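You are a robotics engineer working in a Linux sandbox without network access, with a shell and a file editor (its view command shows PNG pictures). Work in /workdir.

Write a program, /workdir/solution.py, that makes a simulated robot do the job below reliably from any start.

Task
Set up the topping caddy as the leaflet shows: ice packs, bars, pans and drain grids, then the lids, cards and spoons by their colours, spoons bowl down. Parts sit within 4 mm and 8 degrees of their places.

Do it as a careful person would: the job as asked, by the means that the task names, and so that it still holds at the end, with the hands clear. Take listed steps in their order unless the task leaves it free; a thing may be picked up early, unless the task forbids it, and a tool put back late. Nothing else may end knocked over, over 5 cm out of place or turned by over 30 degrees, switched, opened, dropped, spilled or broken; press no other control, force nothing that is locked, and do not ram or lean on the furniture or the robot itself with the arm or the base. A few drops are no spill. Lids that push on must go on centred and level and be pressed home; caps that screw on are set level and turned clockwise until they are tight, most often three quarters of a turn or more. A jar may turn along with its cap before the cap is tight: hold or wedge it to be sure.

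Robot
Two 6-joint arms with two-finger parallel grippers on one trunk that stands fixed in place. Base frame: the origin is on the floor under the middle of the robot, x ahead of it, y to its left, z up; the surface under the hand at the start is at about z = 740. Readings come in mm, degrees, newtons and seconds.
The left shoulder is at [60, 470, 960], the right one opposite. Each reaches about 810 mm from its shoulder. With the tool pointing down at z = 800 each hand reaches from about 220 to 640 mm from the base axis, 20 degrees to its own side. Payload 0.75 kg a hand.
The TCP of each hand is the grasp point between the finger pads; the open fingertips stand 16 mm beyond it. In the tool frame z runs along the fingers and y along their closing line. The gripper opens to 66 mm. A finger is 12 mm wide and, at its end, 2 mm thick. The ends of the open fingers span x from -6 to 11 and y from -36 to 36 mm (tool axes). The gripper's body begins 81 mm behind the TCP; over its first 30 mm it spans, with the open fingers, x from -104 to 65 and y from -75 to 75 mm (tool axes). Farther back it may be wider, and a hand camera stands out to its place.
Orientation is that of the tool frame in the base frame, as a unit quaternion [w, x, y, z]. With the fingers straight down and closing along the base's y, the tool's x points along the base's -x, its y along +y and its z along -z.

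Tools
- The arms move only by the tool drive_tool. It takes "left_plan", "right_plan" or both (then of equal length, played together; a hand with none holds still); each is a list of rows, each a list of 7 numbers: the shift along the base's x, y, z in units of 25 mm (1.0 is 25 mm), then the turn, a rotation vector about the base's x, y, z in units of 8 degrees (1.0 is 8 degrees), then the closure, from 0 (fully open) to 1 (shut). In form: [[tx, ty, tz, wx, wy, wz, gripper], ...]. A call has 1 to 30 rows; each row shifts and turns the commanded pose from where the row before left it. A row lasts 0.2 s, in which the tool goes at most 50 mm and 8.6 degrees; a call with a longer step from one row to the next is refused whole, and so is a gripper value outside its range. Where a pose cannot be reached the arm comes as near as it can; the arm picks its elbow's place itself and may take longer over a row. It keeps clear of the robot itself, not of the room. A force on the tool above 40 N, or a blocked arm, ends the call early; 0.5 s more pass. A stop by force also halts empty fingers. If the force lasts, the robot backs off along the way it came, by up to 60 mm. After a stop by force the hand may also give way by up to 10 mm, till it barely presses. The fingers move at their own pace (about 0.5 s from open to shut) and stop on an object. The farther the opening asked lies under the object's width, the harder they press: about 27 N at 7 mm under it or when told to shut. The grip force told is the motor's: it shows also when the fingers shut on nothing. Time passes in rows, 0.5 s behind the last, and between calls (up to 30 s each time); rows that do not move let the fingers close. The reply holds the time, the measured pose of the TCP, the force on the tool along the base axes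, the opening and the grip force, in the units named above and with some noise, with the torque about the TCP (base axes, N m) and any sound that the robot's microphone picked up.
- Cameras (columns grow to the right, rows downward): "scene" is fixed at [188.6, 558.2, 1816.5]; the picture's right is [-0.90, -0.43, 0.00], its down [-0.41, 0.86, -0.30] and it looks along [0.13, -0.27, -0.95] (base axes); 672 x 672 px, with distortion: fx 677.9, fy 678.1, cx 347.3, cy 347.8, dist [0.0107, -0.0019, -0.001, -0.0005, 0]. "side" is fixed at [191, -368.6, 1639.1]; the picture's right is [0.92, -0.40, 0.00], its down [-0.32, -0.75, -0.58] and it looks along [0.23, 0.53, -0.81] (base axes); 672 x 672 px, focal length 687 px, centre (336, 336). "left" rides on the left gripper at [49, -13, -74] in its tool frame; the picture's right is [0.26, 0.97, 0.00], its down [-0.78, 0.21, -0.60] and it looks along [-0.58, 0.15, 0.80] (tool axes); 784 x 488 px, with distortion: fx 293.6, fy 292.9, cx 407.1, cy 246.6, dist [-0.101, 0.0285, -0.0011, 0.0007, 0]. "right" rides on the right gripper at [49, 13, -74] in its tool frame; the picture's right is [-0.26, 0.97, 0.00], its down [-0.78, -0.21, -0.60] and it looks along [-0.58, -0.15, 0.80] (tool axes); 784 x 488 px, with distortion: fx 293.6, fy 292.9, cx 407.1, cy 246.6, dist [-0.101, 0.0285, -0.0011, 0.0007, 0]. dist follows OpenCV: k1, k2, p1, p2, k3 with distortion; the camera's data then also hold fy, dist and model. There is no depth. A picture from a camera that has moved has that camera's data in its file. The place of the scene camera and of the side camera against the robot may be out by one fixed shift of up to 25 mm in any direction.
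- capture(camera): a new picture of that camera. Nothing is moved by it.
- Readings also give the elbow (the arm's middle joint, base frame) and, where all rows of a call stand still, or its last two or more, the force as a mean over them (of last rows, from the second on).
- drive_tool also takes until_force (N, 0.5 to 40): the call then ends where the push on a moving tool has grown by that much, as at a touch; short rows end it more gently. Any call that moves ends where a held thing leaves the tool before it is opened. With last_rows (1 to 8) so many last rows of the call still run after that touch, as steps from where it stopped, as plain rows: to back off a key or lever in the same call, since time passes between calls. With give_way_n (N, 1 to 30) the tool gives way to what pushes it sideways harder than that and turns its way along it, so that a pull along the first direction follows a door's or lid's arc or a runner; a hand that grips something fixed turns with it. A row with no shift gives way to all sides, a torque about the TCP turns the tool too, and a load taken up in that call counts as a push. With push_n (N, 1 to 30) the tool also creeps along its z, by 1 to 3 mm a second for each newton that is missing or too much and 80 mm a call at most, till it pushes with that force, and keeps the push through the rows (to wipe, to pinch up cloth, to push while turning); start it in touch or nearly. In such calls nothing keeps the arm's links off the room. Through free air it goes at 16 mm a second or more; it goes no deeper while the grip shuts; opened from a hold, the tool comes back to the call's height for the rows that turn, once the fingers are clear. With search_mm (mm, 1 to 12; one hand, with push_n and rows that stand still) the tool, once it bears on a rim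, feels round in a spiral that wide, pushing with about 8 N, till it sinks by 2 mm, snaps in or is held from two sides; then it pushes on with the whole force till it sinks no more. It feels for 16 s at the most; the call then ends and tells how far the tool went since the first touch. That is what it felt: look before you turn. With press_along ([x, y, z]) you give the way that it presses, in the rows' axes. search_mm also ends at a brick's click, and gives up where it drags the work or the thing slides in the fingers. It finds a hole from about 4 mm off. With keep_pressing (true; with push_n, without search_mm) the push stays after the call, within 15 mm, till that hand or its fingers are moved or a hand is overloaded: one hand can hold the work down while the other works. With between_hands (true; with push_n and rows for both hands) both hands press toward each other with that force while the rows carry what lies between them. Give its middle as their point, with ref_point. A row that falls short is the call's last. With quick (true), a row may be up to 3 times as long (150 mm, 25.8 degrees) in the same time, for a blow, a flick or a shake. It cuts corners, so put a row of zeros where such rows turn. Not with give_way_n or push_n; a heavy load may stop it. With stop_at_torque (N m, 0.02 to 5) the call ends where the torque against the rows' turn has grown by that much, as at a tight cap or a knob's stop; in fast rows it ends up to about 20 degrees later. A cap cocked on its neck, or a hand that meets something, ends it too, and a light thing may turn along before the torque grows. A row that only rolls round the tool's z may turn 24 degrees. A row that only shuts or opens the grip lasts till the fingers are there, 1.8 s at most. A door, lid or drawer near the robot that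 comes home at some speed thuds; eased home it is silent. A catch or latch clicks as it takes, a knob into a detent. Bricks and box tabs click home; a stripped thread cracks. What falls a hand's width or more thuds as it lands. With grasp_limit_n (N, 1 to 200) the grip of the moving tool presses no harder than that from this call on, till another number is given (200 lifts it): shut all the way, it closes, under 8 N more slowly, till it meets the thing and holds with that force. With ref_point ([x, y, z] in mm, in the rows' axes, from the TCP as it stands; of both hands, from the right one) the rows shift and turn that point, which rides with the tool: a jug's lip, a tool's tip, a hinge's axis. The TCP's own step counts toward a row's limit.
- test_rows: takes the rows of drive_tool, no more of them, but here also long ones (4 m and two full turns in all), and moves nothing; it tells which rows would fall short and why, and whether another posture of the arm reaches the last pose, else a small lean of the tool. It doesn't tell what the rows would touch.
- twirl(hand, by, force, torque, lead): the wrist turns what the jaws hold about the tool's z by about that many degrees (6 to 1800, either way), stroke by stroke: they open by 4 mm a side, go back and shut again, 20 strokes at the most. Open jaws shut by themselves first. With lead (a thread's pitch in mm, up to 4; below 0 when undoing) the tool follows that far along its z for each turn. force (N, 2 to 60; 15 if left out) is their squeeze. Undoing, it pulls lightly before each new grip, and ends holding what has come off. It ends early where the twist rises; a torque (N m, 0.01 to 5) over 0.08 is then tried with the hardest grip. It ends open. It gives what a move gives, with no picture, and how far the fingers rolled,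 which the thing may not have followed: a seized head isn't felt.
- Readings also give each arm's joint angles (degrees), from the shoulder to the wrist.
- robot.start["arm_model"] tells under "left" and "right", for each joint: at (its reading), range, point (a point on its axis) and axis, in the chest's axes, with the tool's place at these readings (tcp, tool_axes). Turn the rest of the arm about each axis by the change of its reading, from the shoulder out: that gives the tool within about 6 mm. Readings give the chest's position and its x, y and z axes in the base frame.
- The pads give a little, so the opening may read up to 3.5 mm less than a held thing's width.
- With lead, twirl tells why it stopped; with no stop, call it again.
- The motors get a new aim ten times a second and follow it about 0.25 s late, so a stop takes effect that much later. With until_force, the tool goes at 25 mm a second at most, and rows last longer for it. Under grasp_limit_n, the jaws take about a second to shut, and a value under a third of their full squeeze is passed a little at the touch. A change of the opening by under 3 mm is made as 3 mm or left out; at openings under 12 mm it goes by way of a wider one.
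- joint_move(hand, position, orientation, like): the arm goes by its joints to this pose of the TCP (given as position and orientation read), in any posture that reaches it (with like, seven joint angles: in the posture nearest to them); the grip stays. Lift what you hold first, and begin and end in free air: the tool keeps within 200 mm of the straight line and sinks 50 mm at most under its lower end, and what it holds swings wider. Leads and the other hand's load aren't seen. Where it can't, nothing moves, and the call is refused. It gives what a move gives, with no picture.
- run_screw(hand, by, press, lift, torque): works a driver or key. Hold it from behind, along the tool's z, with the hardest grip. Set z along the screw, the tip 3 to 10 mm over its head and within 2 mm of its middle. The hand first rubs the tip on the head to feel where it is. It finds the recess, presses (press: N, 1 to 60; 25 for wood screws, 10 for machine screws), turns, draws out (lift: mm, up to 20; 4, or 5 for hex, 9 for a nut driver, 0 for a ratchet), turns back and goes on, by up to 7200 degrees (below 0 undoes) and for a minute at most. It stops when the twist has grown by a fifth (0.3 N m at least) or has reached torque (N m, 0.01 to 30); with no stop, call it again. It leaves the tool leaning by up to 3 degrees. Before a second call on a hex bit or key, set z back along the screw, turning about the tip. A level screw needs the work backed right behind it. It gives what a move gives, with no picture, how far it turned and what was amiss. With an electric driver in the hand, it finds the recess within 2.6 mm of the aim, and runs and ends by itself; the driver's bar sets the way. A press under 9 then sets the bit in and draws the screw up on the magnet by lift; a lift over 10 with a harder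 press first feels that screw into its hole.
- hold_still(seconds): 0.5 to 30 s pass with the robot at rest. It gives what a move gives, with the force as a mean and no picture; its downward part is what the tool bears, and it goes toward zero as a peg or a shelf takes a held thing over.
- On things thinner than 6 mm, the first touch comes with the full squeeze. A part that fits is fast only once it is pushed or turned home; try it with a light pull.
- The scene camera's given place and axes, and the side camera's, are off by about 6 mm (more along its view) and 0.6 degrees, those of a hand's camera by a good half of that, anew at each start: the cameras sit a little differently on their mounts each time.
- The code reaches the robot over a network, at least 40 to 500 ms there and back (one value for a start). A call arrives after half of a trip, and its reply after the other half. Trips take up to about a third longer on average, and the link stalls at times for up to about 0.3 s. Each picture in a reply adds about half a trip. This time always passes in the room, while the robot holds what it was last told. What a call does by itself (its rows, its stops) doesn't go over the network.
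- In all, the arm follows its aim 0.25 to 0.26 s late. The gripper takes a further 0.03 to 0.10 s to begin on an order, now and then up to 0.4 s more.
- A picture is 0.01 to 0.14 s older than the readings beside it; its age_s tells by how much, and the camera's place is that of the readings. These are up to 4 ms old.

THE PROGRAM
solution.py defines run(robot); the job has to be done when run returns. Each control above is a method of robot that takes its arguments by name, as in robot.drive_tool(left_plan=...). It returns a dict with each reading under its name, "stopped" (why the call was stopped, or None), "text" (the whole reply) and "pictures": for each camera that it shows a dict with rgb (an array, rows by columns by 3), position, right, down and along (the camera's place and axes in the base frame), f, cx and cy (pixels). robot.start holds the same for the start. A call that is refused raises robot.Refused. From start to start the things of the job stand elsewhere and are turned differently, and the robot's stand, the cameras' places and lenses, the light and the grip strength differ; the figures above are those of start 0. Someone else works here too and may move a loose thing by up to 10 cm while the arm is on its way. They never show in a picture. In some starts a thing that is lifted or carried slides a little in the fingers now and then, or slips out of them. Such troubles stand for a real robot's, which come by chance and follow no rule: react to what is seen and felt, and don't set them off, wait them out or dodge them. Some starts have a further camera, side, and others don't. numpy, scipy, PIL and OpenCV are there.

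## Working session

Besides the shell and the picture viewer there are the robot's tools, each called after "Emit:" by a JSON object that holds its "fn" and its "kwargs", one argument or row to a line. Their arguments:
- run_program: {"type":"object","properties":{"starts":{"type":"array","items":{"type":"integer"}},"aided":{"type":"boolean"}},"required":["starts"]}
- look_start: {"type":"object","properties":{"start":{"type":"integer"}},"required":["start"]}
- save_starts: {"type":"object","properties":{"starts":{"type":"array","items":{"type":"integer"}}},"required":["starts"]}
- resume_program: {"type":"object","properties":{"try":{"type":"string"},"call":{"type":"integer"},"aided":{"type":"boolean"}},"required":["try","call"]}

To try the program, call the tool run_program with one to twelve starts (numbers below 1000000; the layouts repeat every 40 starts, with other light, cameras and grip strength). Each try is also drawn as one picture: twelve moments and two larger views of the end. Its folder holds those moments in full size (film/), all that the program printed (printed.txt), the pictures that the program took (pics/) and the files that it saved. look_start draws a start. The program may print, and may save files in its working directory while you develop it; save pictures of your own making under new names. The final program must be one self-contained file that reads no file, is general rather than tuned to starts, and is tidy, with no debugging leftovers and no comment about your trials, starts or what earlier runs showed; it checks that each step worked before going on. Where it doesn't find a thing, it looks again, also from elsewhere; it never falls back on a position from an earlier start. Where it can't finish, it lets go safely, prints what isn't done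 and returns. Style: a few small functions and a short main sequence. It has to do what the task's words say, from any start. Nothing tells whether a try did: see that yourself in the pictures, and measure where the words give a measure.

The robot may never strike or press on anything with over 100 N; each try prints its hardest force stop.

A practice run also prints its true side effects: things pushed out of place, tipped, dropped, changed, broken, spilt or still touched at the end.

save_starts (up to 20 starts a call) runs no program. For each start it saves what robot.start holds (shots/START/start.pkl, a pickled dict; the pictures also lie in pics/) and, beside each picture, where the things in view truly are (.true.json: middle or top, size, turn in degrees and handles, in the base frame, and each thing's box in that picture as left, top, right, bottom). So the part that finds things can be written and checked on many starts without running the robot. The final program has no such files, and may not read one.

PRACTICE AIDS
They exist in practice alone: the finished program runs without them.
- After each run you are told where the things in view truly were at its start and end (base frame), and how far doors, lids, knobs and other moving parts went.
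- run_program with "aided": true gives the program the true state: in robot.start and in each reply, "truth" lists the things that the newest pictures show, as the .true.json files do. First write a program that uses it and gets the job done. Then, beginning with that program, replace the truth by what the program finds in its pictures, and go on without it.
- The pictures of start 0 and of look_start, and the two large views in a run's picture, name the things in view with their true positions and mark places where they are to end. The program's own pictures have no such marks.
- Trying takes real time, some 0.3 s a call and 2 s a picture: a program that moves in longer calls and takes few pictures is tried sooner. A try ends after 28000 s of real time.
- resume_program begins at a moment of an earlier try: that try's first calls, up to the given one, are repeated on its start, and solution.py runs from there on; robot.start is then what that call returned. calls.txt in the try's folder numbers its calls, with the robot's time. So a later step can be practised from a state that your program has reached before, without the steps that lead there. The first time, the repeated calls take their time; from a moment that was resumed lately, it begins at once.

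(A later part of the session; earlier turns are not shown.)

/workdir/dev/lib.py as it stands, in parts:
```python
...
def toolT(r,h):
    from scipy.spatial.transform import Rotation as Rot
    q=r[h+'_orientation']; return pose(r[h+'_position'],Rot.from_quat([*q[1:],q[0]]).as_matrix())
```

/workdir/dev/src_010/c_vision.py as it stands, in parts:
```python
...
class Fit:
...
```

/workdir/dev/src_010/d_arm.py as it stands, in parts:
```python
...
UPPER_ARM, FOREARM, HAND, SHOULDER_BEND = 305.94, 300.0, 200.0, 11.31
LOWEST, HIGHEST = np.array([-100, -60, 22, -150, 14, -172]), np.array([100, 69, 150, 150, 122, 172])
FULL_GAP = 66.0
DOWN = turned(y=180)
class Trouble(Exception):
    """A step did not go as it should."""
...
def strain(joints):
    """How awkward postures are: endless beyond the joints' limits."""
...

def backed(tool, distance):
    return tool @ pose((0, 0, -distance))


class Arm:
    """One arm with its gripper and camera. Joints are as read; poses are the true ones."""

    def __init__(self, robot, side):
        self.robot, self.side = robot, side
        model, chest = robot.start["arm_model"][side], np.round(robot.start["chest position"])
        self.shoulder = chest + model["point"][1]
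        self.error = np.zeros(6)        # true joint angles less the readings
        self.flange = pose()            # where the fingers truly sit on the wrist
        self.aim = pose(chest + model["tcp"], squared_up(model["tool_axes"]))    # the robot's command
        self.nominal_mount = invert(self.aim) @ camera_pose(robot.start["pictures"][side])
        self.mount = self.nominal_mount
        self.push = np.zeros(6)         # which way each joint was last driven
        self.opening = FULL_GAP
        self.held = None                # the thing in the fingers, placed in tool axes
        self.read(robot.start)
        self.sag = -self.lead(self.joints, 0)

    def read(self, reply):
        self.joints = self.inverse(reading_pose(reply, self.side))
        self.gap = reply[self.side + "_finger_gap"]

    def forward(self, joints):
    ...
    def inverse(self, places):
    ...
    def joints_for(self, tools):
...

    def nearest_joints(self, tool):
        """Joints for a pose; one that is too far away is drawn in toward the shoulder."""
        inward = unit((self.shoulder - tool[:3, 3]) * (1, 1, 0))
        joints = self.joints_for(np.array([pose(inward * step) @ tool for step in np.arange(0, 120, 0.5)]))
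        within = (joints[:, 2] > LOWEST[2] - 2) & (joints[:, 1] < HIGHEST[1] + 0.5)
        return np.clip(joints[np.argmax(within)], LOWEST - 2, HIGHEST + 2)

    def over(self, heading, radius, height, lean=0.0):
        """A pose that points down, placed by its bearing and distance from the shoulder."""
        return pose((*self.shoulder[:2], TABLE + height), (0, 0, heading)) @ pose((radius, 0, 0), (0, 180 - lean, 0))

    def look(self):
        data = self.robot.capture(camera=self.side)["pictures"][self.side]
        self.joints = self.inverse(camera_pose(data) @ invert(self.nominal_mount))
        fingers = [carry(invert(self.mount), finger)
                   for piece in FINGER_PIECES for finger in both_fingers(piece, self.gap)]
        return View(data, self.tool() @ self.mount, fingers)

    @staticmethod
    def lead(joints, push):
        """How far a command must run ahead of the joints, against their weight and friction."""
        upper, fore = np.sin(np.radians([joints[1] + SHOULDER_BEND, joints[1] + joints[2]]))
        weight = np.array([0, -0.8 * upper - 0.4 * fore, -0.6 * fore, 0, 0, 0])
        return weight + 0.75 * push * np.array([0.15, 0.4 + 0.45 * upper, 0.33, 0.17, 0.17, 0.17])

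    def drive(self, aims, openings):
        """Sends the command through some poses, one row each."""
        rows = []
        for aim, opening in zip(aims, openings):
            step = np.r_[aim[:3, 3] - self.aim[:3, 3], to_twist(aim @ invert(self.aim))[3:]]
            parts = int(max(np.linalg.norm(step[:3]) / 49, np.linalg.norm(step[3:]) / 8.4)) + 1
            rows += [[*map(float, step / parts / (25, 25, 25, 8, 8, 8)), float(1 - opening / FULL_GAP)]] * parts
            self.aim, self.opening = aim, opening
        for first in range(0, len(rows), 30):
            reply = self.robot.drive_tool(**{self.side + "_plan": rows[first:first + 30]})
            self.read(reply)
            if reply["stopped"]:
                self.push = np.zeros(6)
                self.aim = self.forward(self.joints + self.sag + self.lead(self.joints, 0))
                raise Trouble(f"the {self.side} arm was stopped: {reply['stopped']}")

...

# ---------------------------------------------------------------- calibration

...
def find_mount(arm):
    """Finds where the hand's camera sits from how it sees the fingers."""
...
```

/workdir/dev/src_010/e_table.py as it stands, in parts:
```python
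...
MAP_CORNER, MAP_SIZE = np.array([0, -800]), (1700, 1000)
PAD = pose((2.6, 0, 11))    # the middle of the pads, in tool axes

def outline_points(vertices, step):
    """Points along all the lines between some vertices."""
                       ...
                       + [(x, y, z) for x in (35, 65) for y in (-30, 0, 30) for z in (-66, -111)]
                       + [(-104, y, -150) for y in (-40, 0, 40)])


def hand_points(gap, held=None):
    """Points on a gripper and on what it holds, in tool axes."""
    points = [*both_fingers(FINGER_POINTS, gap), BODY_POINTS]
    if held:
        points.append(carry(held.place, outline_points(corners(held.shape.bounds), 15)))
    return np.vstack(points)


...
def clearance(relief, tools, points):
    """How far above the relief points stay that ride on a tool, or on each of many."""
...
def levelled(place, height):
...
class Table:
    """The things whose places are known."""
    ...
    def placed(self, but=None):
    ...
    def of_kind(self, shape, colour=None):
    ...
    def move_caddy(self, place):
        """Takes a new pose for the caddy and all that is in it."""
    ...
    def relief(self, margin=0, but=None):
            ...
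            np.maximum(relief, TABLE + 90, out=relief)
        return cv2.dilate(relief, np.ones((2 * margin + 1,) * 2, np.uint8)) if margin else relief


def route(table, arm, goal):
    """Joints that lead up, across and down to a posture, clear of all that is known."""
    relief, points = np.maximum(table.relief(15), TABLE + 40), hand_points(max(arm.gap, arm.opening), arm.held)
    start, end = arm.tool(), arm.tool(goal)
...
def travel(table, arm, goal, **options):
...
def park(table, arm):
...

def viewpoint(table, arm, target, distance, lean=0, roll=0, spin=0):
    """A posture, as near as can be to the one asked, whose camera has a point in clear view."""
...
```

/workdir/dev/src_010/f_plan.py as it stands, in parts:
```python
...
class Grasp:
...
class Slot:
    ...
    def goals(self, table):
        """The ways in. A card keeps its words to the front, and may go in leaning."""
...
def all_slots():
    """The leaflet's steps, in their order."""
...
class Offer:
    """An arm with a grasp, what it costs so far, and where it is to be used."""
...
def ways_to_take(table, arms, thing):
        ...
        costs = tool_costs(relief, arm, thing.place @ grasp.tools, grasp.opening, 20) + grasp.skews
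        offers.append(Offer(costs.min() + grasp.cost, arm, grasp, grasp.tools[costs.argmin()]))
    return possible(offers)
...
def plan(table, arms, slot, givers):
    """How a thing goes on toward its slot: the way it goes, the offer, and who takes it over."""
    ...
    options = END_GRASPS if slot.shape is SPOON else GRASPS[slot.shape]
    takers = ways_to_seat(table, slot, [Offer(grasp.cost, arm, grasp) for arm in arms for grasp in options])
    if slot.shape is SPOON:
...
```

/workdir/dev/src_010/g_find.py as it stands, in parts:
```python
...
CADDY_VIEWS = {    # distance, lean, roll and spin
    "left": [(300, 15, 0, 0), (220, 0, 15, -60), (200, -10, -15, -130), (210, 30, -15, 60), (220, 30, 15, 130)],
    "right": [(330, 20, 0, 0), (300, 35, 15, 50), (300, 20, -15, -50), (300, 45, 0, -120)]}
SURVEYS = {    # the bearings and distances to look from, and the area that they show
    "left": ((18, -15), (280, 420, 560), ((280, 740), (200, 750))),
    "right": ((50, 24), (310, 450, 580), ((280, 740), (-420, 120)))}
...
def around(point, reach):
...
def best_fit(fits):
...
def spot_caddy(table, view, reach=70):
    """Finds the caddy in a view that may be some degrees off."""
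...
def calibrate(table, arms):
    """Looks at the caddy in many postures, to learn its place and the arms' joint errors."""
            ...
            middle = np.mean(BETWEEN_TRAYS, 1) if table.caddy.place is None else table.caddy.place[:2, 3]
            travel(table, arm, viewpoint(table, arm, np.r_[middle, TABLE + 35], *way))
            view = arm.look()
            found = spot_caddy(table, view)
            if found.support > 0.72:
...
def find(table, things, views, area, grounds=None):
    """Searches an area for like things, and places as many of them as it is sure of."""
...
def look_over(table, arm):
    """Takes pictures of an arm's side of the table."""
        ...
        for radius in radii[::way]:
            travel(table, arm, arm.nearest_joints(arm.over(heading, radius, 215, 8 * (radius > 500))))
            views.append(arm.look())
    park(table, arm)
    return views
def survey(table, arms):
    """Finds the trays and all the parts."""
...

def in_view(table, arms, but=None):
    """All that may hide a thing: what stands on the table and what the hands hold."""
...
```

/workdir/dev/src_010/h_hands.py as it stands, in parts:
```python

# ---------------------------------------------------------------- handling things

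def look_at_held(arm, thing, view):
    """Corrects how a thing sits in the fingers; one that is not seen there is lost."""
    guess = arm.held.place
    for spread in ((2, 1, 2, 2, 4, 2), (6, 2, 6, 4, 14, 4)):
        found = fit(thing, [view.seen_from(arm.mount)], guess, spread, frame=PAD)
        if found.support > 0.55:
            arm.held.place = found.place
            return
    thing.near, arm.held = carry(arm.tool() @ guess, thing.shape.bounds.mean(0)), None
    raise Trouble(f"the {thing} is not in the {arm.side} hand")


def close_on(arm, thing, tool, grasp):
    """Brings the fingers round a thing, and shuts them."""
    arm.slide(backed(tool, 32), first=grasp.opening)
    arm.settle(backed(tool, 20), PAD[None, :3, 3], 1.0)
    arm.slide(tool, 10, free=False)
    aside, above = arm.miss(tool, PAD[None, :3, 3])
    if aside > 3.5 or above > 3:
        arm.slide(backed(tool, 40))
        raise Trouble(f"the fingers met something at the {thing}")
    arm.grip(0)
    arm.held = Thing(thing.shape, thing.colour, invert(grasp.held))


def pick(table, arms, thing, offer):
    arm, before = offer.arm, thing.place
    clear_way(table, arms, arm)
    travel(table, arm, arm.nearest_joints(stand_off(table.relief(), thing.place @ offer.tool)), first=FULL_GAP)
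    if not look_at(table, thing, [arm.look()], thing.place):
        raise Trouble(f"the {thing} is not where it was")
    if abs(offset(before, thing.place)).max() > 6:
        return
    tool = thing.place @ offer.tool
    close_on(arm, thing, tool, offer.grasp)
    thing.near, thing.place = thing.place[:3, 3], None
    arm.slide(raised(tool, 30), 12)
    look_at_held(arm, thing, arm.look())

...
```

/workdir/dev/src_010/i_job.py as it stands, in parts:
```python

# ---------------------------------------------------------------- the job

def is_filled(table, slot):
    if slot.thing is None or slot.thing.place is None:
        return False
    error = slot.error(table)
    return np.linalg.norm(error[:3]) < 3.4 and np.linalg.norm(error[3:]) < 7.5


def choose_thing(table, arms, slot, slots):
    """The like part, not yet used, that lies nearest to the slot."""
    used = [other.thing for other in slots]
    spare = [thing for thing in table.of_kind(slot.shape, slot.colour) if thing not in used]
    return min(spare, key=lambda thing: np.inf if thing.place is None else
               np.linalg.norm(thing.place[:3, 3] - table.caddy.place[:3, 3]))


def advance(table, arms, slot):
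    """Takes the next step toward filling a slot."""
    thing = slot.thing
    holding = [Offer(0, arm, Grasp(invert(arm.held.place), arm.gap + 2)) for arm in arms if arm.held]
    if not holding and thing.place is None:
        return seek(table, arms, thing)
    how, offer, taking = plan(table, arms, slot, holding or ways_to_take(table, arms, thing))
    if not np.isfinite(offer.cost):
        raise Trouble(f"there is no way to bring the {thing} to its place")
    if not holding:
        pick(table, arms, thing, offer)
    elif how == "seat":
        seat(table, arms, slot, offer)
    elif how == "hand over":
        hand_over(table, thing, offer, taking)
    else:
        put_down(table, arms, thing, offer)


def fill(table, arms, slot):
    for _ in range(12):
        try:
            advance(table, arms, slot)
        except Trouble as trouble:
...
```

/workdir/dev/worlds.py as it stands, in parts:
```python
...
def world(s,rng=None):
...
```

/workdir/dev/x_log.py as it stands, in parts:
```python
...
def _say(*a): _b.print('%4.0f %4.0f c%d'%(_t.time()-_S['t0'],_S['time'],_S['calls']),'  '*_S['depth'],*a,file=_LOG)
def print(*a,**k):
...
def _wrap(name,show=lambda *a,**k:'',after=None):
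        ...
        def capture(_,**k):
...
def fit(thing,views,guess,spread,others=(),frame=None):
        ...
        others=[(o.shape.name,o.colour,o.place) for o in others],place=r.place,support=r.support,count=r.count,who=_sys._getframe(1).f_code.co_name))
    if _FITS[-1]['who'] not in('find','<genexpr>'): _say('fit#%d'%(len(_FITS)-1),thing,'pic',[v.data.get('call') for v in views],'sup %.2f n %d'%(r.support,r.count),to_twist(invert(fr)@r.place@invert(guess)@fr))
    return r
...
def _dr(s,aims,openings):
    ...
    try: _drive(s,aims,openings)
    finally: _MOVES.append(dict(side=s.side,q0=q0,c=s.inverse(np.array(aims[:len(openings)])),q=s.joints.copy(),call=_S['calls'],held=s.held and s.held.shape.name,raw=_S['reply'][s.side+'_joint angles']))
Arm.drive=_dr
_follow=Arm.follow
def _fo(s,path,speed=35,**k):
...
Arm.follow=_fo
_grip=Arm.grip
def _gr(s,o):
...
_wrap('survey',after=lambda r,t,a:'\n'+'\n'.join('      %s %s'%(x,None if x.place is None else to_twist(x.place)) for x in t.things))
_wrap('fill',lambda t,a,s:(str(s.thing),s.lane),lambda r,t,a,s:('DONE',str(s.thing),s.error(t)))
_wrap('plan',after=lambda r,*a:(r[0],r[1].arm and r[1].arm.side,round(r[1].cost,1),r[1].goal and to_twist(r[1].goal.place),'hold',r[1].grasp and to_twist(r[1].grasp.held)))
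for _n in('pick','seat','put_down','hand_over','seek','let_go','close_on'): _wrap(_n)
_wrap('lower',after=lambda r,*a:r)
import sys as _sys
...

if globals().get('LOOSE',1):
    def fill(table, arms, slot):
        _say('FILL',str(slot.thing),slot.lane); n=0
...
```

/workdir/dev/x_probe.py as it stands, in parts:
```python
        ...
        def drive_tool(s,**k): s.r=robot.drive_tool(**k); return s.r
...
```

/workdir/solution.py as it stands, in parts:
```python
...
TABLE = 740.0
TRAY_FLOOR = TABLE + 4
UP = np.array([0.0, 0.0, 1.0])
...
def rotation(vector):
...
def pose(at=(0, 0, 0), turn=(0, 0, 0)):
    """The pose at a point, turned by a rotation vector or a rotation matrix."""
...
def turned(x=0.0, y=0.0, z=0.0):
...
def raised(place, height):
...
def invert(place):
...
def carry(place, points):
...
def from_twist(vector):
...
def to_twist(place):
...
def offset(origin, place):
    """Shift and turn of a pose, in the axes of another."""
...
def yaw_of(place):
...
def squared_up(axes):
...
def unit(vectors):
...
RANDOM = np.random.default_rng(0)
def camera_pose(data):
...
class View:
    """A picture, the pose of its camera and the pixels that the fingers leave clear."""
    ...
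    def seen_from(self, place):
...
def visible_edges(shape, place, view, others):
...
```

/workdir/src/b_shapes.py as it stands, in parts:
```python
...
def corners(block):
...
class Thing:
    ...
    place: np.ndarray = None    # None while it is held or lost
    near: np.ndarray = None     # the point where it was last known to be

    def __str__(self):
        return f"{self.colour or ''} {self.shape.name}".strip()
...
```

```bash
cd /workdir && cp -r src dev/src_013 && python - <<'E'
import re
p='src/d_arm.py'; s=open(p).read()
a=s.index('class Arm:'); b=s.index('    def read(self')
s=s[:a]+'''class Arm:
    """One arm with its gripper and camera. Joints are as read; poses are the true ones."""

    def __init__(self, robot, side):
        self.robot, self.side = robot, side
        model, chest = robot.start["arm_model"][side], np.round(robot.start["chest position"])
        self.shoulder = chest + model["point"][1]
        self.error = np.zeros(6)        # true joint angles less the readings
        self.flange = pose()            # where the fingers truly sit on the wrist
        self.lens = robot.start["pictures"][side]
        self.nominal_mount = invert(pose(chest + model["tcp"], squared_up(model["tool_axes"]))) @ camera_pose(self.lens)
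        self.mount = self.nominal_mount
        self.push = np.zeros(6)         # which way each joint was last driven
        self.opening = FULL_GAP
        self.load = None
        self.read(robot.start)
        self.aim = self.command(self.joints)    # where the robot's command is believed to stand

'''+s[b:]
a=s.index('    def nearest_joints'); b=s.index('# ---------------------------------------------------------------- calibration')
s=s[:a]+'''    def nearest_joints(self, tool):
        """Joints for a pose; one that is too far away is drawn in toward the shoulder."""
        inward = unit((self.shoulder - tool[:3, 3]) * (1, 1, 0))
        joints = self.joints_for(np.array([pose(inward * step) @ tool for step in np.arange(0, 120, 0.5)]))
        within = (joints[:, 2] > LOWEST[2] - 1) & (joints[:, 1] < HIGHEST[1] + 0.5)
        return np.clip(joints[np.argmax(within)], LOWEST - 1, HIGHEST + 1)

    def bearing(self, point):
        return np.degrees(np.arctan2(point[1] - self.shoulder[1], point[0] - self.shoulder[0]))

    def over(self, heading, radius, height, lean=0.0):
        """A pose that points down, placed by its bearing and distance from the shoulder."""
        return pose((*self.shoulder[:2], TABLE + height), (0, 0, heading)) @ pose((radius, 0, 0), (0, 180 - lean, 0))

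    def view(self, data):
        fingers = [carry(invert(self.mount), finger)
                   for piece in FINGER_PIECES for finger in both_fingers(piece, self.gap)]
        return View(data, self.tool() @ self.mount, fingers)

    def look(self):
        data = self.robot.capture(camera=self.side)["pictures"][self.side]
        self.joints = self.inverse(camera_pose(data) @ invert(self.nominal_mount))
        return self.view(data)

    def command(self, joints):
        """The pose to ask for, so that weight and friction leave the joints at some angles."""
        upper, fore = np.sin(np.radians([joints[1] + SHOULDER_BEND, joints[1] + joints[2]]))
        weight = np.array([0, -0.9 * upper - 0.5 * fore, -0.55 * fore, 0, 0, 0])
        friction = np.array([0.12, 0.5 + 0.47 * upper, 0.37, 0.12, 0.12, 0.12])
        return self.forward(joints + weight + self.push * friction)

    def learn(self, share):
        """Corrects where the command is believed to stand, by where the arm has come to rest."""
        self.aim = stepped(self.aim, limited(share * step_between(self.aim, self.command(self.joints)), 5, 1))

    def row_to(self, aim, opening):
        step = limited(step_between(self.aim, aim), 49, 8.4)
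        self.aim, self.opening = stepped(self.aim, step), opening
        return [*map(float, step / (25, 25, 25, 8, 8, 8)), float(1 - opening / FULL_GAP)]

    def drive(self, aims, openings):
        """Sends the command through some poses, one row each."""
        steps = list(zip(aims, openings))
        for first in range(0, len(steps), 30):
            rows = [self.row_to(*step) for step in steps[first:first + 30]]
            reply = self.robot.drive_tool(**{self.side + "_plan": rows})
            self.read(reply)
            if reply["stopped"] or "out of reach" in reply["text"]:
                self.push *= not reply["stopped"]
                self.aim = self.command(self.joints)
                if self.load and "left the tool" in reply["text"]:
                    raise Trouble(f"the {self.lose()} slipped out of the {self.side} hand")
                if reply["stopped"] or np.linalg.norm(self.aim[:3, 3] - aims[first:first + 30][-1][:3, 3]) > 12:
                    raise Trouble(f"the {self.side} arm did not get through: {reply['stopped'] or 'out of reach'}")

    def lose(self):
        """Gives up the load for lost below the hand."""
        thing, middle = self.load.thing, carry(self.tool() @ self.load.place, self.load.shape.bounds.mean(0))
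        thing.near, self.load = np.r_[middle[:2], TRAY_FLOOR], None
        return thing

    def grip(self, opening):
        self.drive([self.aim] * 3, [opening] * 3)

    def paced(self, path, speed):
        """Joint angles along a path, some mm apart and closer at both ends."""
        path = np.vstack([self.joints, path])
        tools = [self.forward(joints) for joints in path]
        steps = np.array([offset(a, b) for a, b in zip(tools, tools[1:])]).reshape(-1, 2, 3)
        run = np.r_[0, np.cumsum((np.linalg.norm(steps, axis=2) / (speed, 7.5)).max(1) + 1e-6)]
        pace = np.r_[0.3, 0.7, np.ones(int(run[-1])), 0.7, 0.3]
        return np.stack([np.interp(np.cumsum(pace) / pace.sum() * run[-1], run, column) for column in path.T], 1)

    def play(self, rows, first=None, then=None):
        """Moves through joint angles, one row each, with the fingers set first or afterwards."""
        aims, last = [self.aim] * (2 if first else 0), self.joints
        for joints in rows:
            moved = abs(joints - last) > 0.1
            self.push, last = np.where(moved, np.sign(joints - last), self.push), np.where(moved, joints, last)
            aims.append(self.command(joints))
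        self.drive(aims + aims[-1:] * 3, [first or self.opening] * (len(aims) + 1) + [then or first or self.opening] * 2)

    def follow(self, path, speed=35, **fingers):
        """Moves along joint angles through free air."""
        self.play(self.paced(path, speed), **fingers)
        self.learn(0.5)
        if np.linalg.norm(offset(self.tool(), self.tool(path[-1]))[:3]) > 18:
            raise Trouble(f"the {self.side} arm is held up")

    def line_to(self, tool, start=None):
        """Joints along the straight way to a pose."""
        start = self.tool() if start is None else start
        way = offset(start, tool)
        shares = np.linspace(0, 1, 2 + int(np.linalg.norm(way[:3]) / 8))[1:]
        return np.array([self.nearest_joints(start @ from_twist(share * way)) for share in shares])

    def slide(self, tool, speed=18, **fingers):
        self.follow(self.line_to(tool), speed, **fingers)

    def creep(self, tool, speed=7):
        """Moves slowly and straight, where the hand may touch something."""
        self.play(self.paced(self.line_to(tool), speed))

    def miss(self, tool, points, way):
        """How far points that ride on the tool are from where a pose puts them: aside, and behind."""
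        misses = carry(tool, points) - carry(self.tool(), points)
        return np.linalg.norm(np.cross(misses, way), axis=1).max(), (misses @ way).mean()

    def settle(self, tool, points, way, within, **fingers):
        """Runs up to a pose until points on the tool are within some mm of it.

        Each joint comes in as it will go on along the way, so that its friction stays the same.
        """
        goal = self.nearest_joints(tool)
        onward = self.nearest_joints(pose(5 * way) @ tool) - goal
        run_up = np.copysign(np.maximum(abs(onward), (0.3, 0.5, 0.5, 0.5, 0.5, 0.5)), onward)
        for share in (1, 0.7, 0.5, 0.5, 0.5):
            rows = goal - np.outer((1, 1, 0.9, 0.7, 0.5, 0.3, 0.15, 0.05, 0), run_up)
            self.play(np.vstack([self.paced(self.line_to(self.tool(rows[0])), 18), rows]), **fingers)
            aside, behind = self.miss(tool, points, way)
            if aside < within and abs(behind) < 2 * within:
                return self.learn(0.3)
            self.learn(share)
        if max(aside, abs(behind)) > 4:
            raise Trouble(f"the {self.side} arm does not settle")


'''+s[b:]
s=s.replace('''def backed(tool, distance):
    return tool @ pose((0, 0, -distance))
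''','''def backed(tool, distance):
    return tool @ pose((0, 0, -distance))


def step_between(start, end):
    """The shift and the turn from one pose to another, in base axes."""
    return np.r_[end[:3, 3] - start[:3, 3], to_twist(end @ invert(start))[3:]]


def stepped(start, step):
    return pose(start[:3, 3] + step[:3], rotation(step[3:]) @ start[:3, :3])


def limited(step, shift, turn):
    return step / max(1, np.linalg.norm(step[:3]) / shift, np.linalg.norm(step[3:]) / turn)


@dataclass(eq=False)
class Load(Thing):
    """A thing in the fingers, placed in tool axes."""
    thing: Thing = None
    taken: np.ndarray = None    # how it was taken, or where it has slid to
    width: float = 0.0
''')
open(p,'w').write(s)

p='src/b_shapes.py'; s=open(p).read()
s=s.replace('''    near: np.ndarray = None     # the point where it was last known to be
''','''    near: np.ndarray = None     # the point where it was last known to be
    setbacks: int = 0           # how often a step with it has gone wrong
''')
open(p,'w').write(s)

p='src/e_table.py'; s=open(p).read()
s=s.replace('''                       + [(-104, y, -150) for y in (-40, 0, 40)])''','''                       + [(-104, y, -150) for y in (-40, 0, 40)]
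                       + [(x, y, -HAND) for x in (-30, 30) for y in (-30, 30)])''')
s=s.replace('''def hand_points(gap, held=None):''','''def hand_points(gap, load=None):''').replace('''    if held:
        points.append(carry(held.place, outline_points(corners(held.shape.bounds), 15)))''','''    if load:
        points.append(carry(load.place, outline_points(corners(load.shape.bounds), 15)))''')
s=s.replace('''PAD = pose''','''STAND_FRONT, STAND_TOP = 195, 835    # the robot's own stand
PAD = pose''')
s=s.replace('''        return cv2.dilate(relief, np.ones((2 * margin''','''        relief[:, :STAND_FRONT - MAP_CORNER[0]] = STAND_TOP
        return cv2.dilate(relief, np.ones((2 * margin''')
s=s.replace('arm.held','arm.load')
a=s.index('def viewpoint(')
s=s[:a]+'''ATTITUDES = np.array([turned(roll, -lean) @ turned(z=spin) @ DOWN for lean in range(-30, 61, 10)
                      for roll in range(-45, 46, 15) for spin in range(-180, 180, 20)])


def viewpoints(table, arm, target, distance, like):
    """Postures that look at a point, each from another side, and their costs.

    The cheapest come first: those at about a distance, with the tool turned like a given pose.
    """
    sight = arm.mount[:3, :3] @ unit(np.array([0, -0.35, 1]))
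    extra = np.repeat([0, 30, 60, 100, 150, 220], len(ATTITUDES))
    tools = np.tile(turned(z=arm.bearing(target)) @ ATTITUDES, (6, 1, 1))
    aimed = arm.mount[:3, 3] + (distance + extra)[:, None] * sight
    tools[:, :3, 3] = target - np.einsum("nij,nj->ni", tools[:, :3, :3], aimed)
    joints = arm.joints_for(tools)
    turn = np.degrees(np.arccos(np.clip((tools[:, :3, :3] * like[:3, :3]).sum((1, 2)) / 2 - 0.5, -1, 1)))
    costs = strain(joints) + extra / 40 + turn / 40
    order = np.argsort(costs)[:min(np.isfinite(costs).sum(), 1500)]
    order = order[clearance(table.relief(15), tools[order], hand_points(FULL_GAP, arm.load)[::2]) > 22]
    if not len(order):
        raise Trouble(f"the {arm.side} hand cannot look at {target.round()}")
    sides = np.rint((tools[order, :3, :3] @ sight)[:, :2] / 0.25)
    order = order[np.sort(np.unique(sides, axis=0, return_index=True)[1])]
    return joints[order], costs[order]


def look_from(table, arm, joints):
    travel(table, arm, joints, first=None if arm.load else FULL_GAP)
    return arm.look()


def look_toward(table, arm, target, distance, lean, roll, spin):
    """Takes a picture of a point, with the tool turned about as asked."""
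    like = turned(z=arm.bearing(target)) @ turned(roll, -lean) @ turned(z=spin) @ DOWN
    return look_from(table, arm, viewpoints(table, arm, target, distance, like)[0][0])
'''
open(p,'w').write(s)

p='src/g_find.py'; s=open(p).read()
s=s.replace('''            travel(table, arm, viewpoint(table, arm, np.r_[middle, TABLE + 35], *way))
            view = arm.look()
''','''            view = look_toward(table, arm, np.r_[middle, TABLE + 35], *way)
''')
s=s.replace('''            travel(table, arm, arm.nearest_joints(arm.over(heading, radius, 215, 8 * (radius > 500))))
            views.append(arm.look())
''','''            views.append(look_from(table, arm, arm.nearest_joints(arm.over(heading, radius, 215, 8 * (radius > 500)))))
''')
a=s.index('def in_view(')
s=s[:a]+'''# ---------------------------------------------------------------- looking closely

def middle_of(thing):
    return thing.place @ pose(thing.shape.bounds.mean(0))


def doubt(table, thing, views):
    """How unsure of a thing's pose some views would leave us."""
    gains = np.vstack([edge_gains(view, *visible_edges(thing.shape, thing.place, view, table.placed(thing)),
                                  middle_of(thing), thing) for view in views])
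    variances = np.diag(np.linalg.inv(gains.T @ gains / 10 + np.diag([0.05] * 6 + [BLOOM ** -2])))
    return variances[:3].sum() + 0.3 * variances[3:6].sum()


def best_viewpoint(table, arm, things, other_eyes, distance=170):
    """The posture whose view of some things adds most to the views from other camera poses."""
    target, blank = np.mean([middle_of(thing)[:3, 3] for thing in things], 0), arm.view(arm.lens)
    like = other_eyes[-1] @ invert(arm.mount) if other_eyes else arm.tool()

    def worth(joints, cost):
        views = [blank.seen_from(eye) for eye in (*other_eyes, arm.tool(joints) @ arm.mount)]
        return np.log(sum(doubt(table, thing, views) for thing in things)) + 0.15 * cost

    options = list(zip(*viewpoints(table, arm, target, distance, like)))[:40]
    return min(options, key=lambda option: worth(*option))[0]


def refit(table, thing, views):
    """Corrects a thing's place, by much only if the views clearly say so; or gives it up for lost."""
    near, far = (fit(thing, views, thing.place, spread, table.placed(thing), middle_of(thing))
                 for spread in ((2, 2, 1.2, 1.5, 1.5, 2.5), (6, 6, 7, 11, 11, 8)))
    found = far if far.support > near.support + 0.06 else near
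    thing.near, thing.place = middle_of(thing)[:3, 3], found.place if found.support > 0.5 else None
    if thing.place is None:
        raise Trouble(f"the {thing} is not where it was")


def sight_caddy(table, arm, view):
    """Corrects the caddy's place to where a view has it; tells whether it is seen there."""
    others = table.placed(table.caddy)
    if arm.load:
        others.append(Thing(arm.load.shape, place=arm.tool() @ arm.load.place))
    found = fit(table.caddy, [view], levelled(table.caddy.place, TABLE), (2.5, 2.5, 1, 0.3, 0.3, 1), others)
    if found.support > 0.5:
        table.move_caddy(found.place)
    return found.support > 0.5


def seek_caddy(table, arm):
    """Looks for the caddy from farther away."""
    for way in CADDY_VIEWS[arm.side]:
        view = look_toward(table, arm, carry(table.caddy.place, (0, 0, 35)), 320, *way[1:])
        found = spot_caddy(table, view, 130)
        if found.support > 0.5:
            return table.move_caddy(levelled(found.place, TABLE))
    raise Trouble("the caddy is not to be found")


def inspect(table, arm, things, distance=170):
    """Measures how things sit in the caddy: from where the camera is, and from another side."""
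    views = []
    for view in (arm.look(), None):
        view = view or look_from(table, arm, best_viewpoint(table, arm, things, [views[0].place], distance))
        before = table.caddy.place
        sight_caddy(table, arm, view)
        views = [old.seen_from(table.caddy.place @ invert(before) @ old.place) for old in views] + [view]
    for thing in things:
        refit(table, thing, views)


def nearest_arm(arms, point):
    return min(arms, key=lambda arm: np.linalg.norm(arm.shoulder - point))


def seek(table, arms, thing):
    """Looks for a lost thing: around where it was, and then over the whole table."""
    if thing.near is not None:
        arm = nearest_arm(arms, thing.near)
        clear_way(table, arms, arm)
        views = [look_toward(table, arm, thing.near, 230, 10, roll, -2 * roll) for roll in (0, 18, -18)]
        find(table, [thing], views, around(thing.near, 130))
    for arm in arms:
        if thing.place is None:
            clear_way(table, arms, arm)
            find(table, [thing], look_over(table, arm), SURVEYS[arm.side][2])
    if thing.place is None:
        raise Trouble(f"the {thing} is not to be found")


def clear_way(table, arms, working):
    for arm in arms:
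        if arm is not working:
            park(table, arm)
'''
open(p,'w').write(s)

open('src/h_hands.py','w').write('''

# ---------------------------------------------------------------- handling things

def sight_load(arm, view):
    """Corrects how the load sits in the fingers; tells whether it is seen there."""
    load, views = arm.load, [view.seen_from(arm.mount)]
    near = fit(load, views, load.taken, (1.2, 0.4, 0.7, 0.8, 2.5, 0.8), frame=PAD)
    far = fit(load, views, load.place, (6, 0.6, 5, 1.5, 14, 1.5), frame=PAD)
    if max(near.support, far.support) < 0.6:
        far = best_fit(fit(load, views, PAD @ turned(y=turn) @ invert(PAD) @ load.place, (10, 1.5, 8, 5, 10, 5), frame=PAD)
                       for turn in range(-60, 61, 20))
    if far.support > max(near.support + 0.1, 0.5):
        load.place = load.taken = far.place
    elif near.support > 0.45:
        load.place = near.place
    return max(near.support, far.support) > 0.45


def stand_off(table, tool):
    """A pose behind a grasp where the open hand is clear and can look."""
    relief, points = table.relief(), hand_points(FULL_GAP)
    for distance in (55, 75, 95, 120):
        if clearance(relief, backed(tool, distance), points) > 10:
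            break
    return backed(tool, distance)


def close_on(arm, thing, place, offer):
    """Brings the fingers round a thing, and shuts them."""
    tool, pads = place @ offer.tool, PAD[None, :3, 3]
    arm.settle(backed(tool, 20), pads, tool[:3, 2], 0.7, first=offer.grasp.opening)
    arm.creep(tool, 10)
    if max(arm.miss(tool, pads, tool[:3, 2])) > 3.5:
        arm.slide(backed(tool, 40))
        raise Trouble(f"the fingers met something at the {thing}")
    taken = invert(offer.grasp.held @ from_twist(offset(tool, arm.tool()) * (1, 0, 1, 0, 1, 0)))
    arm.grip(0)
    arm.load = Load(thing.shape, thing.colour, taken, thing=thing, taken=taken, width=offer.grasp.width)


def let_go(table, arm):
    """Opens the fingers and backs away."""
    tool, load, arm.load = arm.tool(), arm.load, None
    load.thing.place = tool @ load.place
    arm.grip(min(load.width + 11, FULL_GAP))
    arm.creep(backed(tool, 20), 8)
    arm.slide(stand_off(table, tool), then=FULL_GAP)


def pick(table, thing, offer):
    """Looks at a thing from two sides and lifts it, unless it lies otherwise than was planned for."""
    arm, before = offer.arm, thing.place
    behind = arm.nearest_joints(stand_off(table, thing.place @ offer.tool))
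    aside = best_viewpoint(table, arm, [thing], [arm.tool(behind) @ arm.mount])
    views = [look_from(table, arm, joints) for joints in (aside, behind)]
    refit(table, thing, views)
    found = fit(thing, views[1:], thing.place, (0.6, 0.6, 0.3, 0.3, 0.3, 0.5), table.placed(thing), middle_of(thing))
    if found.support < 0.4:
        raise Trouble(f"the {thing} is not seen from close by")
    if abs(offset(before, found.place)).max() > 5:
        return
    close_on(arm, thing, found.place, offer)
    thing.place, tool = None, arm.tool()
    arm.creep(raised(tool, 30), 12)
    if not sight_load(arm, arm.look()):
        arm.creep(tool)
        let_go(table, arm)
        raise Trouble(f"the {thing} did not come along")


def tool_over(arm, goal, height, aside=(0, 0, 0)):
    """The tool's pose with its load some way up from a goal."""
    return pose(goal.way * height + aside) @ goal.place @ invert(arm.load.place)


def height_over(arm, goal):
    """By how much the load's highest corner is still short of a goal."""
    points = corners(arm.load.shape.bounds)
    return ((carry(arm.tool() @ arm.load.place, points) - carry(goal.place, points)) @ goal.way).max()


def hover(table, arm, goal):
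    """Carries the load to above its goal and looks at it."""
    before = arm.load.place
    view = look_from(table, arm, arm.nearest_joints(tool_over(arm, goal, goal.depth + 22)))
    sight_load(arm, view)
    if abs(offset(before, arm.load.place)).max() > 6:
        raise Trouble(f"the {arm.load} has slid in the fingers")
    return view


def lower(arm, goal, aside=(0, 0, 0)):
    """Lowers the load to its goal in short steps; tells whether it got there."""
    points = carry(arm.load.place, corners(arm.load.shape.bounds))
    arm.settle(tool_over(arm, goal, goal.depth + 3, aside), points, -goal.way, 0.5)
    home, heights = tool_over(arm, goal, 0, aside), [*np.arange(goal.depth - 8, 5, -14), -1.5]
    for height in heights:
        arm.creep(pose(goal.way * height) @ home)
        if height in (heights[0], heights[-1]):
            sight_load(arm, arm.look())
        if height_over(arm, goal) > max(height, 0) + 4:
            return False
    return True


def put_down(table, offer):
    hover(table, offer.arm, offer.goal)
    lower(offer.arm, offer.goal)
    let_go(table, offer.arm)


def seat(table, slot, offer):
    """Puts the load into its slot, trying again a little to each side where it catches."""
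    arm = offer.arm
    if not sight_caddy(table, arm, hover(table, arm, offer.goal)):
        seek_caddy(table, arm)
        raise Trouble("the caddy was not where it had been")
    goal = min(slot.goals(table), key=lambda goal: np.linalg.norm(offset(goal.place, offer.goal.place)))
    for aside in ((0, 0, 0), (0, 0, 0), (0, 1.3, 0), (0, -1.3, 0), (1.2, 0, 0), (-1.2, 0, 0)):
        if lower(arm, goal, table.caddy.place[:3, :3] @ aside):
            break
        arm.creep(raised(arm.tool(), max(goal.depth + 15 - height_over(arm, goal), 15)), 10)
        view = arm.look()
        sight_load(arm, view)
    else:
        raise Trouble(f"the {slot.thing} does not go in")
    let_go(table, arm)
    inspect(table, arm, [slot.pan.thing, slot.thing] if slot.shape is GRID else [slot.thing])


def hand_over(table, offer, taking):
    """Passes the load to the other hand in the air."""
    giver, taker, thing = offer.arm, taking.arm, offer.arm.load.thing
    travel(table, taker, taker.nearest_joints(backed(offer.goal.place @ taking.tool, 90)), first=FULL_GAP)
    tool = offer.goal.place @ invert(giver.load.place)
    travel(table, giver, giver.nearest_joints(backed(tool, 60)))
    giver.slide(tool)
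    sight_load(giver, giver.look())
    place = giver.tool() @ giver.load.place
    taker.slide(backed(place @ taking.tool, 45))
    found = fit(thing, [taker.look()], place, (2, 2, 2, 1.5, 1.5, 1.5), frame=place @ taking.tool @ PAD)
    close_on(taker, thing, found.place if found.support > 0.4 else place, taking)
    giver.load = None
    giver.grip(30)
    giver.slide(backed(tool, 80))
    sight_load(taker, taker.look())
''')

p='src/f_plan.py'; s=open(p).read()
s=s.replace('''        offers.append(Offer(costs.min() + grasp.cost, arm, grasp, grasp.tools[costs.argmin()]))''','''        whim = RANDOM.uniform(0, thing.setbacks)
        offers.append(Offer(costs.min() + grasp.cost + whim, arm, grasp, grasp.tools[costs.argmin()]))''')
s=s.replace("[Offer(grasp.cost, arm, grasp) for arm","[Offer(grasp.cost, arm, grasp, grasp.held) for arm")
open(p,'w').write(s)

open('src/i_job.py','w').write('''

# ---------------------------------------------------------------- the job

def is_filled(table, slot, slack=0.0):
    """Whether a slot's thing sits in it. A pan must sit truer, as its lid will follow it."""
    if slot.thing is None or slot.thing.place is None:
        return False
    error = slot.error(table)
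    within = min((1.9 if slot.shape is PAN else 3.1) + slack, 3.8)
    return np.linalg.norm(error[:2]) < within and np.linalg.norm(error[:3]) < 4 and np.linalg.norm(error[3:]) < 7


def choose_thing(table, slot, slots):
    """The like part, not yet used, that lies nearest to the caddy."""
    used = [other.thing for other in slots]
    spare = [thing for thing in table.of_kind(slot.shape, slot.colour) if thing not in used]
    return min(spare, key=lambda thing: np.inf if thing.place is None else
               np.linalg.norm(thing.place[:3, 3] - table.caddy.place[:3, 3]))


def advance(table, arms, slot):
    """Takes the next step toward filling a slot."""
    thing = slot.thing
    holding = [Offer(0, arm, Grasp(invert(arm.load.place), arm.load.width)) for arm in arms if arm.load]
    if not holding and thing.place is None:
        return seek(table, arms, thing)
    how, offer, taking = plan(table, arms, slot, holding or ways_to_take(table, arms, thing))
    if not np.isfinite(offer.cost):
        raise Trouble(f"there is no way to bring the {thing} to its place")
    clear_way(table, arms, offer.arm)
    if not holding:
        pick(table, thing, offer)
    elif how == "seat":
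        seat(table, slot, offer)
    elif how == "hand over":
        hand_over(table, offer, taking)
    else:
        put_down(table, offer)


def fill(table, arms, slot):
    for attempt in range(14):
        try:
            advance(table, arms, slot)
        except Trouble as trouble:
            print(trouble)
            slot.thing.setbacks += 1
        if is_filled(table, slot, 0.1 * attempt):
            return
    raise Trouble(f"the {slot.thing} is not in its place")


def run(robot):
    table, arms, steps = Table(), [Arm(robot, "left"), Arm(robot, "right")], all_slots()
    slots = [slot for step in steps for slot in step]
    try:
        for arm in arms:
            park(table, arm)
            find_mount(arm)
        calibrate(table, arms)
        survey(table, arms)
        for slot in slots:
            slot.thing = choose_thing(table, slot, slots)
            fill(table, arms, slot)
    except Trouble as trouble:
        print(trouble)
    for arm in arms:
        park(table, arm)
''')

# logger
p='dev/x_log.py'; s=open(p).read()
s=s.replace("held=s.held and s.held.shape.name","held=s.load and s.load.shape.name")
a=s.index('_follow=Arm.follow'); b=s.index('_grip=Arm.grip')
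s=s[:a]+'''_play=Arm.play
def _fo(s,rows,**k):
    a=s.tool(); goal=s.tool(rows[-1]); who=_sys._getframe(1).f_code.co_name
    try: _play(s,rows,**k)
    finally:
        b=s.tool(); _say(s.side[0].upper(),who,goal[:3,3],'d %.0f'%np.linalg.norm(goal[:3,3]-a[:3,3]),'miss',b[:3,3]-goal[:3,3],to_twist(b@invert(goal))[3:],'q',s.joints.round().astype(int),'gap %.1f'%s.gap,'F',np.round(_S['reply'][s.side+'_contact_force']).astype(int))
Arm.play=_fo
_KEY={'ice pack':'ice','bar':'pan bar','pan':'topping pan','drain grid':'grid','lid':'lid','card':'card','spoon':'spoon','caddy':'caddy'}
def _true(slot,table):
    """true offset of the nearest like thing from the slot, in the caddy's axes"""
    tr=_S.get('truth') or []; c=[t for t in tr if 'caddy' in t['name']]
    if c: _S['cad']=c[0]
    c=_S.get('cad'); ts=[t for t in tr if _KEY[slot.shape.name] in t['name']]
    if not c or not ts: return None
    yaw=min((c['yaw']+k for k in(0,180,-180,360,-360)),key=lambda y:abs(y-yaw_of(table.caddy.place)))
    C=pose((*c['centre'][:2],740),(0,0,yaw))@pose((0,7,0)); want=carry(pose((slot.lane,0,0))@slot.seat,slot.shape.bounds.mean(0))
    t=min(ts,key=lambda t:np.linalg.norm(carry(invert(C),t['centre'])-want)); e=carry(invert(C),t['centre'])-want
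    return (e,'yaw',(t['yaw']-yaw+90)%180-90,'tilt',t['tilt']) if np.linalg.norm(e)<90 else None
'''+s[b:]
s=s.replace("_wrap('fill',lambda t,a,s:(str(s.thing),s.lane),lambda r,t,a,s:('DONE',str(s.thing),s.error(t)))\n","")
s=s.replace("'let_go','close_on')","'let_go','close_on','inspect','seek_caddy')")
s=s.replace("_wrap('lower',after=lambda r,*a:r)","""_wrap('lower',after=lambda r,arm,goal,*a:('LOWER',str(arm.load),r,round(height_over(arm,goal),1),'true',_true(_S['slot'],_S['table'])))
_fill=fill
def fill(table,arms,slot):
    _S['slot']=slot; _say('FILL',str(slot.thing),slot.lane)
    try: _fill(table,arms,slot); _say('DONE',str(slot.thing),slot.error(table),'true',_true(slot,table))
    except Trouble as t:
        if not globals().get('LOOSE',1): raise
        print('GIVE UP',t)
        for a in arms:
            if a.load: a.grip(FULL_GAP); a.lose()
_inspect=inspect
def inspect(table,*a):
    _inspect(table,*a); _say('SEEN',str(_S['slot'].thing),_S['slot'].error(table),'true',_true(_S['slot'],table))""")
s=s[:s.index("if globals().get('LOOSE',1):\n    def fill")]
s=s.replace("if _FITS[-1]['who'] not in('find','<genexpr>')","if _FITS[-1]['who']=='<genexpr>': _FITS[-1]['who']=_sys._getframe(2).f_code.co_name\n    if _FITS[-1]['who'] not in('find','best_fit')")
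open(p,'w').write(s)
open('dev/x_lim.py','w').write('LIMIT=2200\n')
E
grep -n "held" src/*.py | grep -v "grasp.held" ; python dev/build.py x_log.py x_guard.py x_lim.py; python -m pyflakes solution.py 2>&1 | head
```

```text
src/b_shapes.py:184:    place: np.ndarray = None    # None while it is held or lost
src/d_arm.py:188:            raise Trouble(f"the {self.side} arm is held up")
src/f_plan.py:7:    held: np.ndarray            # the tool in the thing's axes once the jaws have squared it up
1787 lines
python3.13: No module named pyflakes
```

```bash
cd /workdir && cat > dev/sim.py <<'E'
"""sim.py START... : dry run of the flow with a kinematic stand-in robot and an oracle for the fits"""
import lib
from worlds import *
from scipy.spatial.transform import Rotation as Rot
import collections,traceback
cv2.setNumThreads(1)
V='-v' in sys.argv
class Fake:
    class Refused(Exception): pass
    def __init__(s,st): s.start=st; s.n=0; s.pics=0; s.rows=0; s.warn=collections.Counter()
    def bind(s,T,arms):
        s.T=T; s.arms={a.side:a for a in arms}; s.c={a.side:a.aim.copy() for a in arms}; s.q={a.side:a.joints.copy() for a in arms}; s.gap={a.side:66. for a in arms}
        for a in arms: a.robot=s
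    def reply(s):
        r=dict(stopped=None,text='')
        for h,a in s.arms.items():
            p=a.forward(s.q[h]); x=Rot.from_matrix(p[:3,:3]).as_quat(); r[h+'_position']=p[:3,3]; r[h+'_orientation']=[x[3],*x[:3]]; r[h+'_finger_gap']=s.gap[h]
        return r
    def drive_tool(s,**k):
        s.n+=1
        for key,rows in k.items():
            if not key.endswith('_plan'): continue
            h=key[:-5]; a=s.arms[h]; assert 1<=len(rows)<=30; rel=s.T.relief(); worst=99; s.rows+=len(rows)
            for r in rows:
                st=np.array(r[:6])*(25,25,25,8,8,8); assert np.linalg.norm(st[:3])<50 and np.linalg.norm(st[3:])<8.6 and 0<=r[6]<=1
                s.c[h]=stepped(s.c[h],st); c=a.inverse(s.c[h]); up,fo=np.sin(np.radians([c[1]+SHOULDER_BEND,c[1]+c[2]]))
                if np.linalg.norm(a.forward(c)[:3,3]-s.c[h][:3,3])>3 or (c<LOWEST-4).any() or (c>HIGHEST+4).any(): s.warn[f'limit {h} {s.slot} {np.flatnonzero((c<LOWEST-4)|(c>HIGHEST+4))}']+=1
                c-=np.array([0,-.85*up-.5*fo,-.6*fo,0,0,0]); f=np.array([.1,.45+.45*up,.35,.1,.1,.1]); s.q[h]=np.clip(s.q[h],c-f,c+f)
                s.gap[h]=max(66*(1-r[6]),a.load.width-2 if a.load else 0)
                worst=min(worst,clearance(rel,a.tool(s.q[h]),hand_points(s.gap[h])) if not(r[6]==1 and not a.load) else 99)
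            who=[f.name for f in traceback.extract_stack() if f.name in('pick','seat','put_down','hand_over','let_go','close_on','inspect','lower','hover','park','drag','look_from')]
            if worst<-2: s.warn[f'touch {s.slot} {"/".join(who)} {round(worst/5)*5}']+=1
        return s.reply()
    def capture(s,camera):
        s.pics+=1; a=s.arms[camera]; p=a.forward(s.q[camera])@a.nominal_mount
        return dict(pictures={camera:dict(s.start['pictures'][camera],position=p[:3,3],right=p[:3,0],down=p[:3,1],along=p[:3,2])})
def oracle(thing,views,guess,spread,others=(),frame=None): return Fit(guess,.9,100,np.eye(6))
lib.fit=oracle
for st in [int(a) for a in sys.argv[1:] if a[0]!='-']:
    T,arms=world(st,np.random.default_rng(st)); F=Fake(start(st)); F.bind(T,arms); t0=time.time(); slots=[s for step in all_slots() for s in step]; out=[]; F.slot=''
    for a in arms: park(T,a)
    for sl in slots:
        sl.thing=choose_thing(T,sl,slots); F.slot=str(sl.thing); n=F.n
        try: fill(T,arms,sl); out.append(str(F.n-n))
        except Trouble as e:
            out.append('XX'); sl.thing.place=sl.place(T)
            for a in arms: a.load=None
    print(st,' '.join(out),'calls',F.n,'pics',F.pics,'rows',F.rows,'%.0fs'%(time.time()-t0),dict(F.warn),flush=True)
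E
cd dev && (timeout 280 python sim.py 0 1 > o1.txt 2>&1 & timeout 280 python sim.py 11 23 > o2.txt 2>&1; wait; cat o1.txt o2.txt | cut -c1-900)
```

```text
0 18 31 27 27 16 15 15 16 17 17 13 14 14 14 15 15 28 28 28 calls 370 pics 171 rows 4568 46s {}
1 30 31 27 27 15 15 16 16 16 30 13 13 14 15 14 15 29 28 29 calls 395 pics 181 rows 4891 55s {}
11 32 31 27 27 15 16 17 16 16 19 14 13 13 14 14 14 30 31 31 calls 392 pics 176 rows 4914 52s {}
23 30 32 27 27 15 16 18 16 16 16 13 13 13 14 14 14 28 28 30 calls 382 pics 176 rows 4730 51s {}
```

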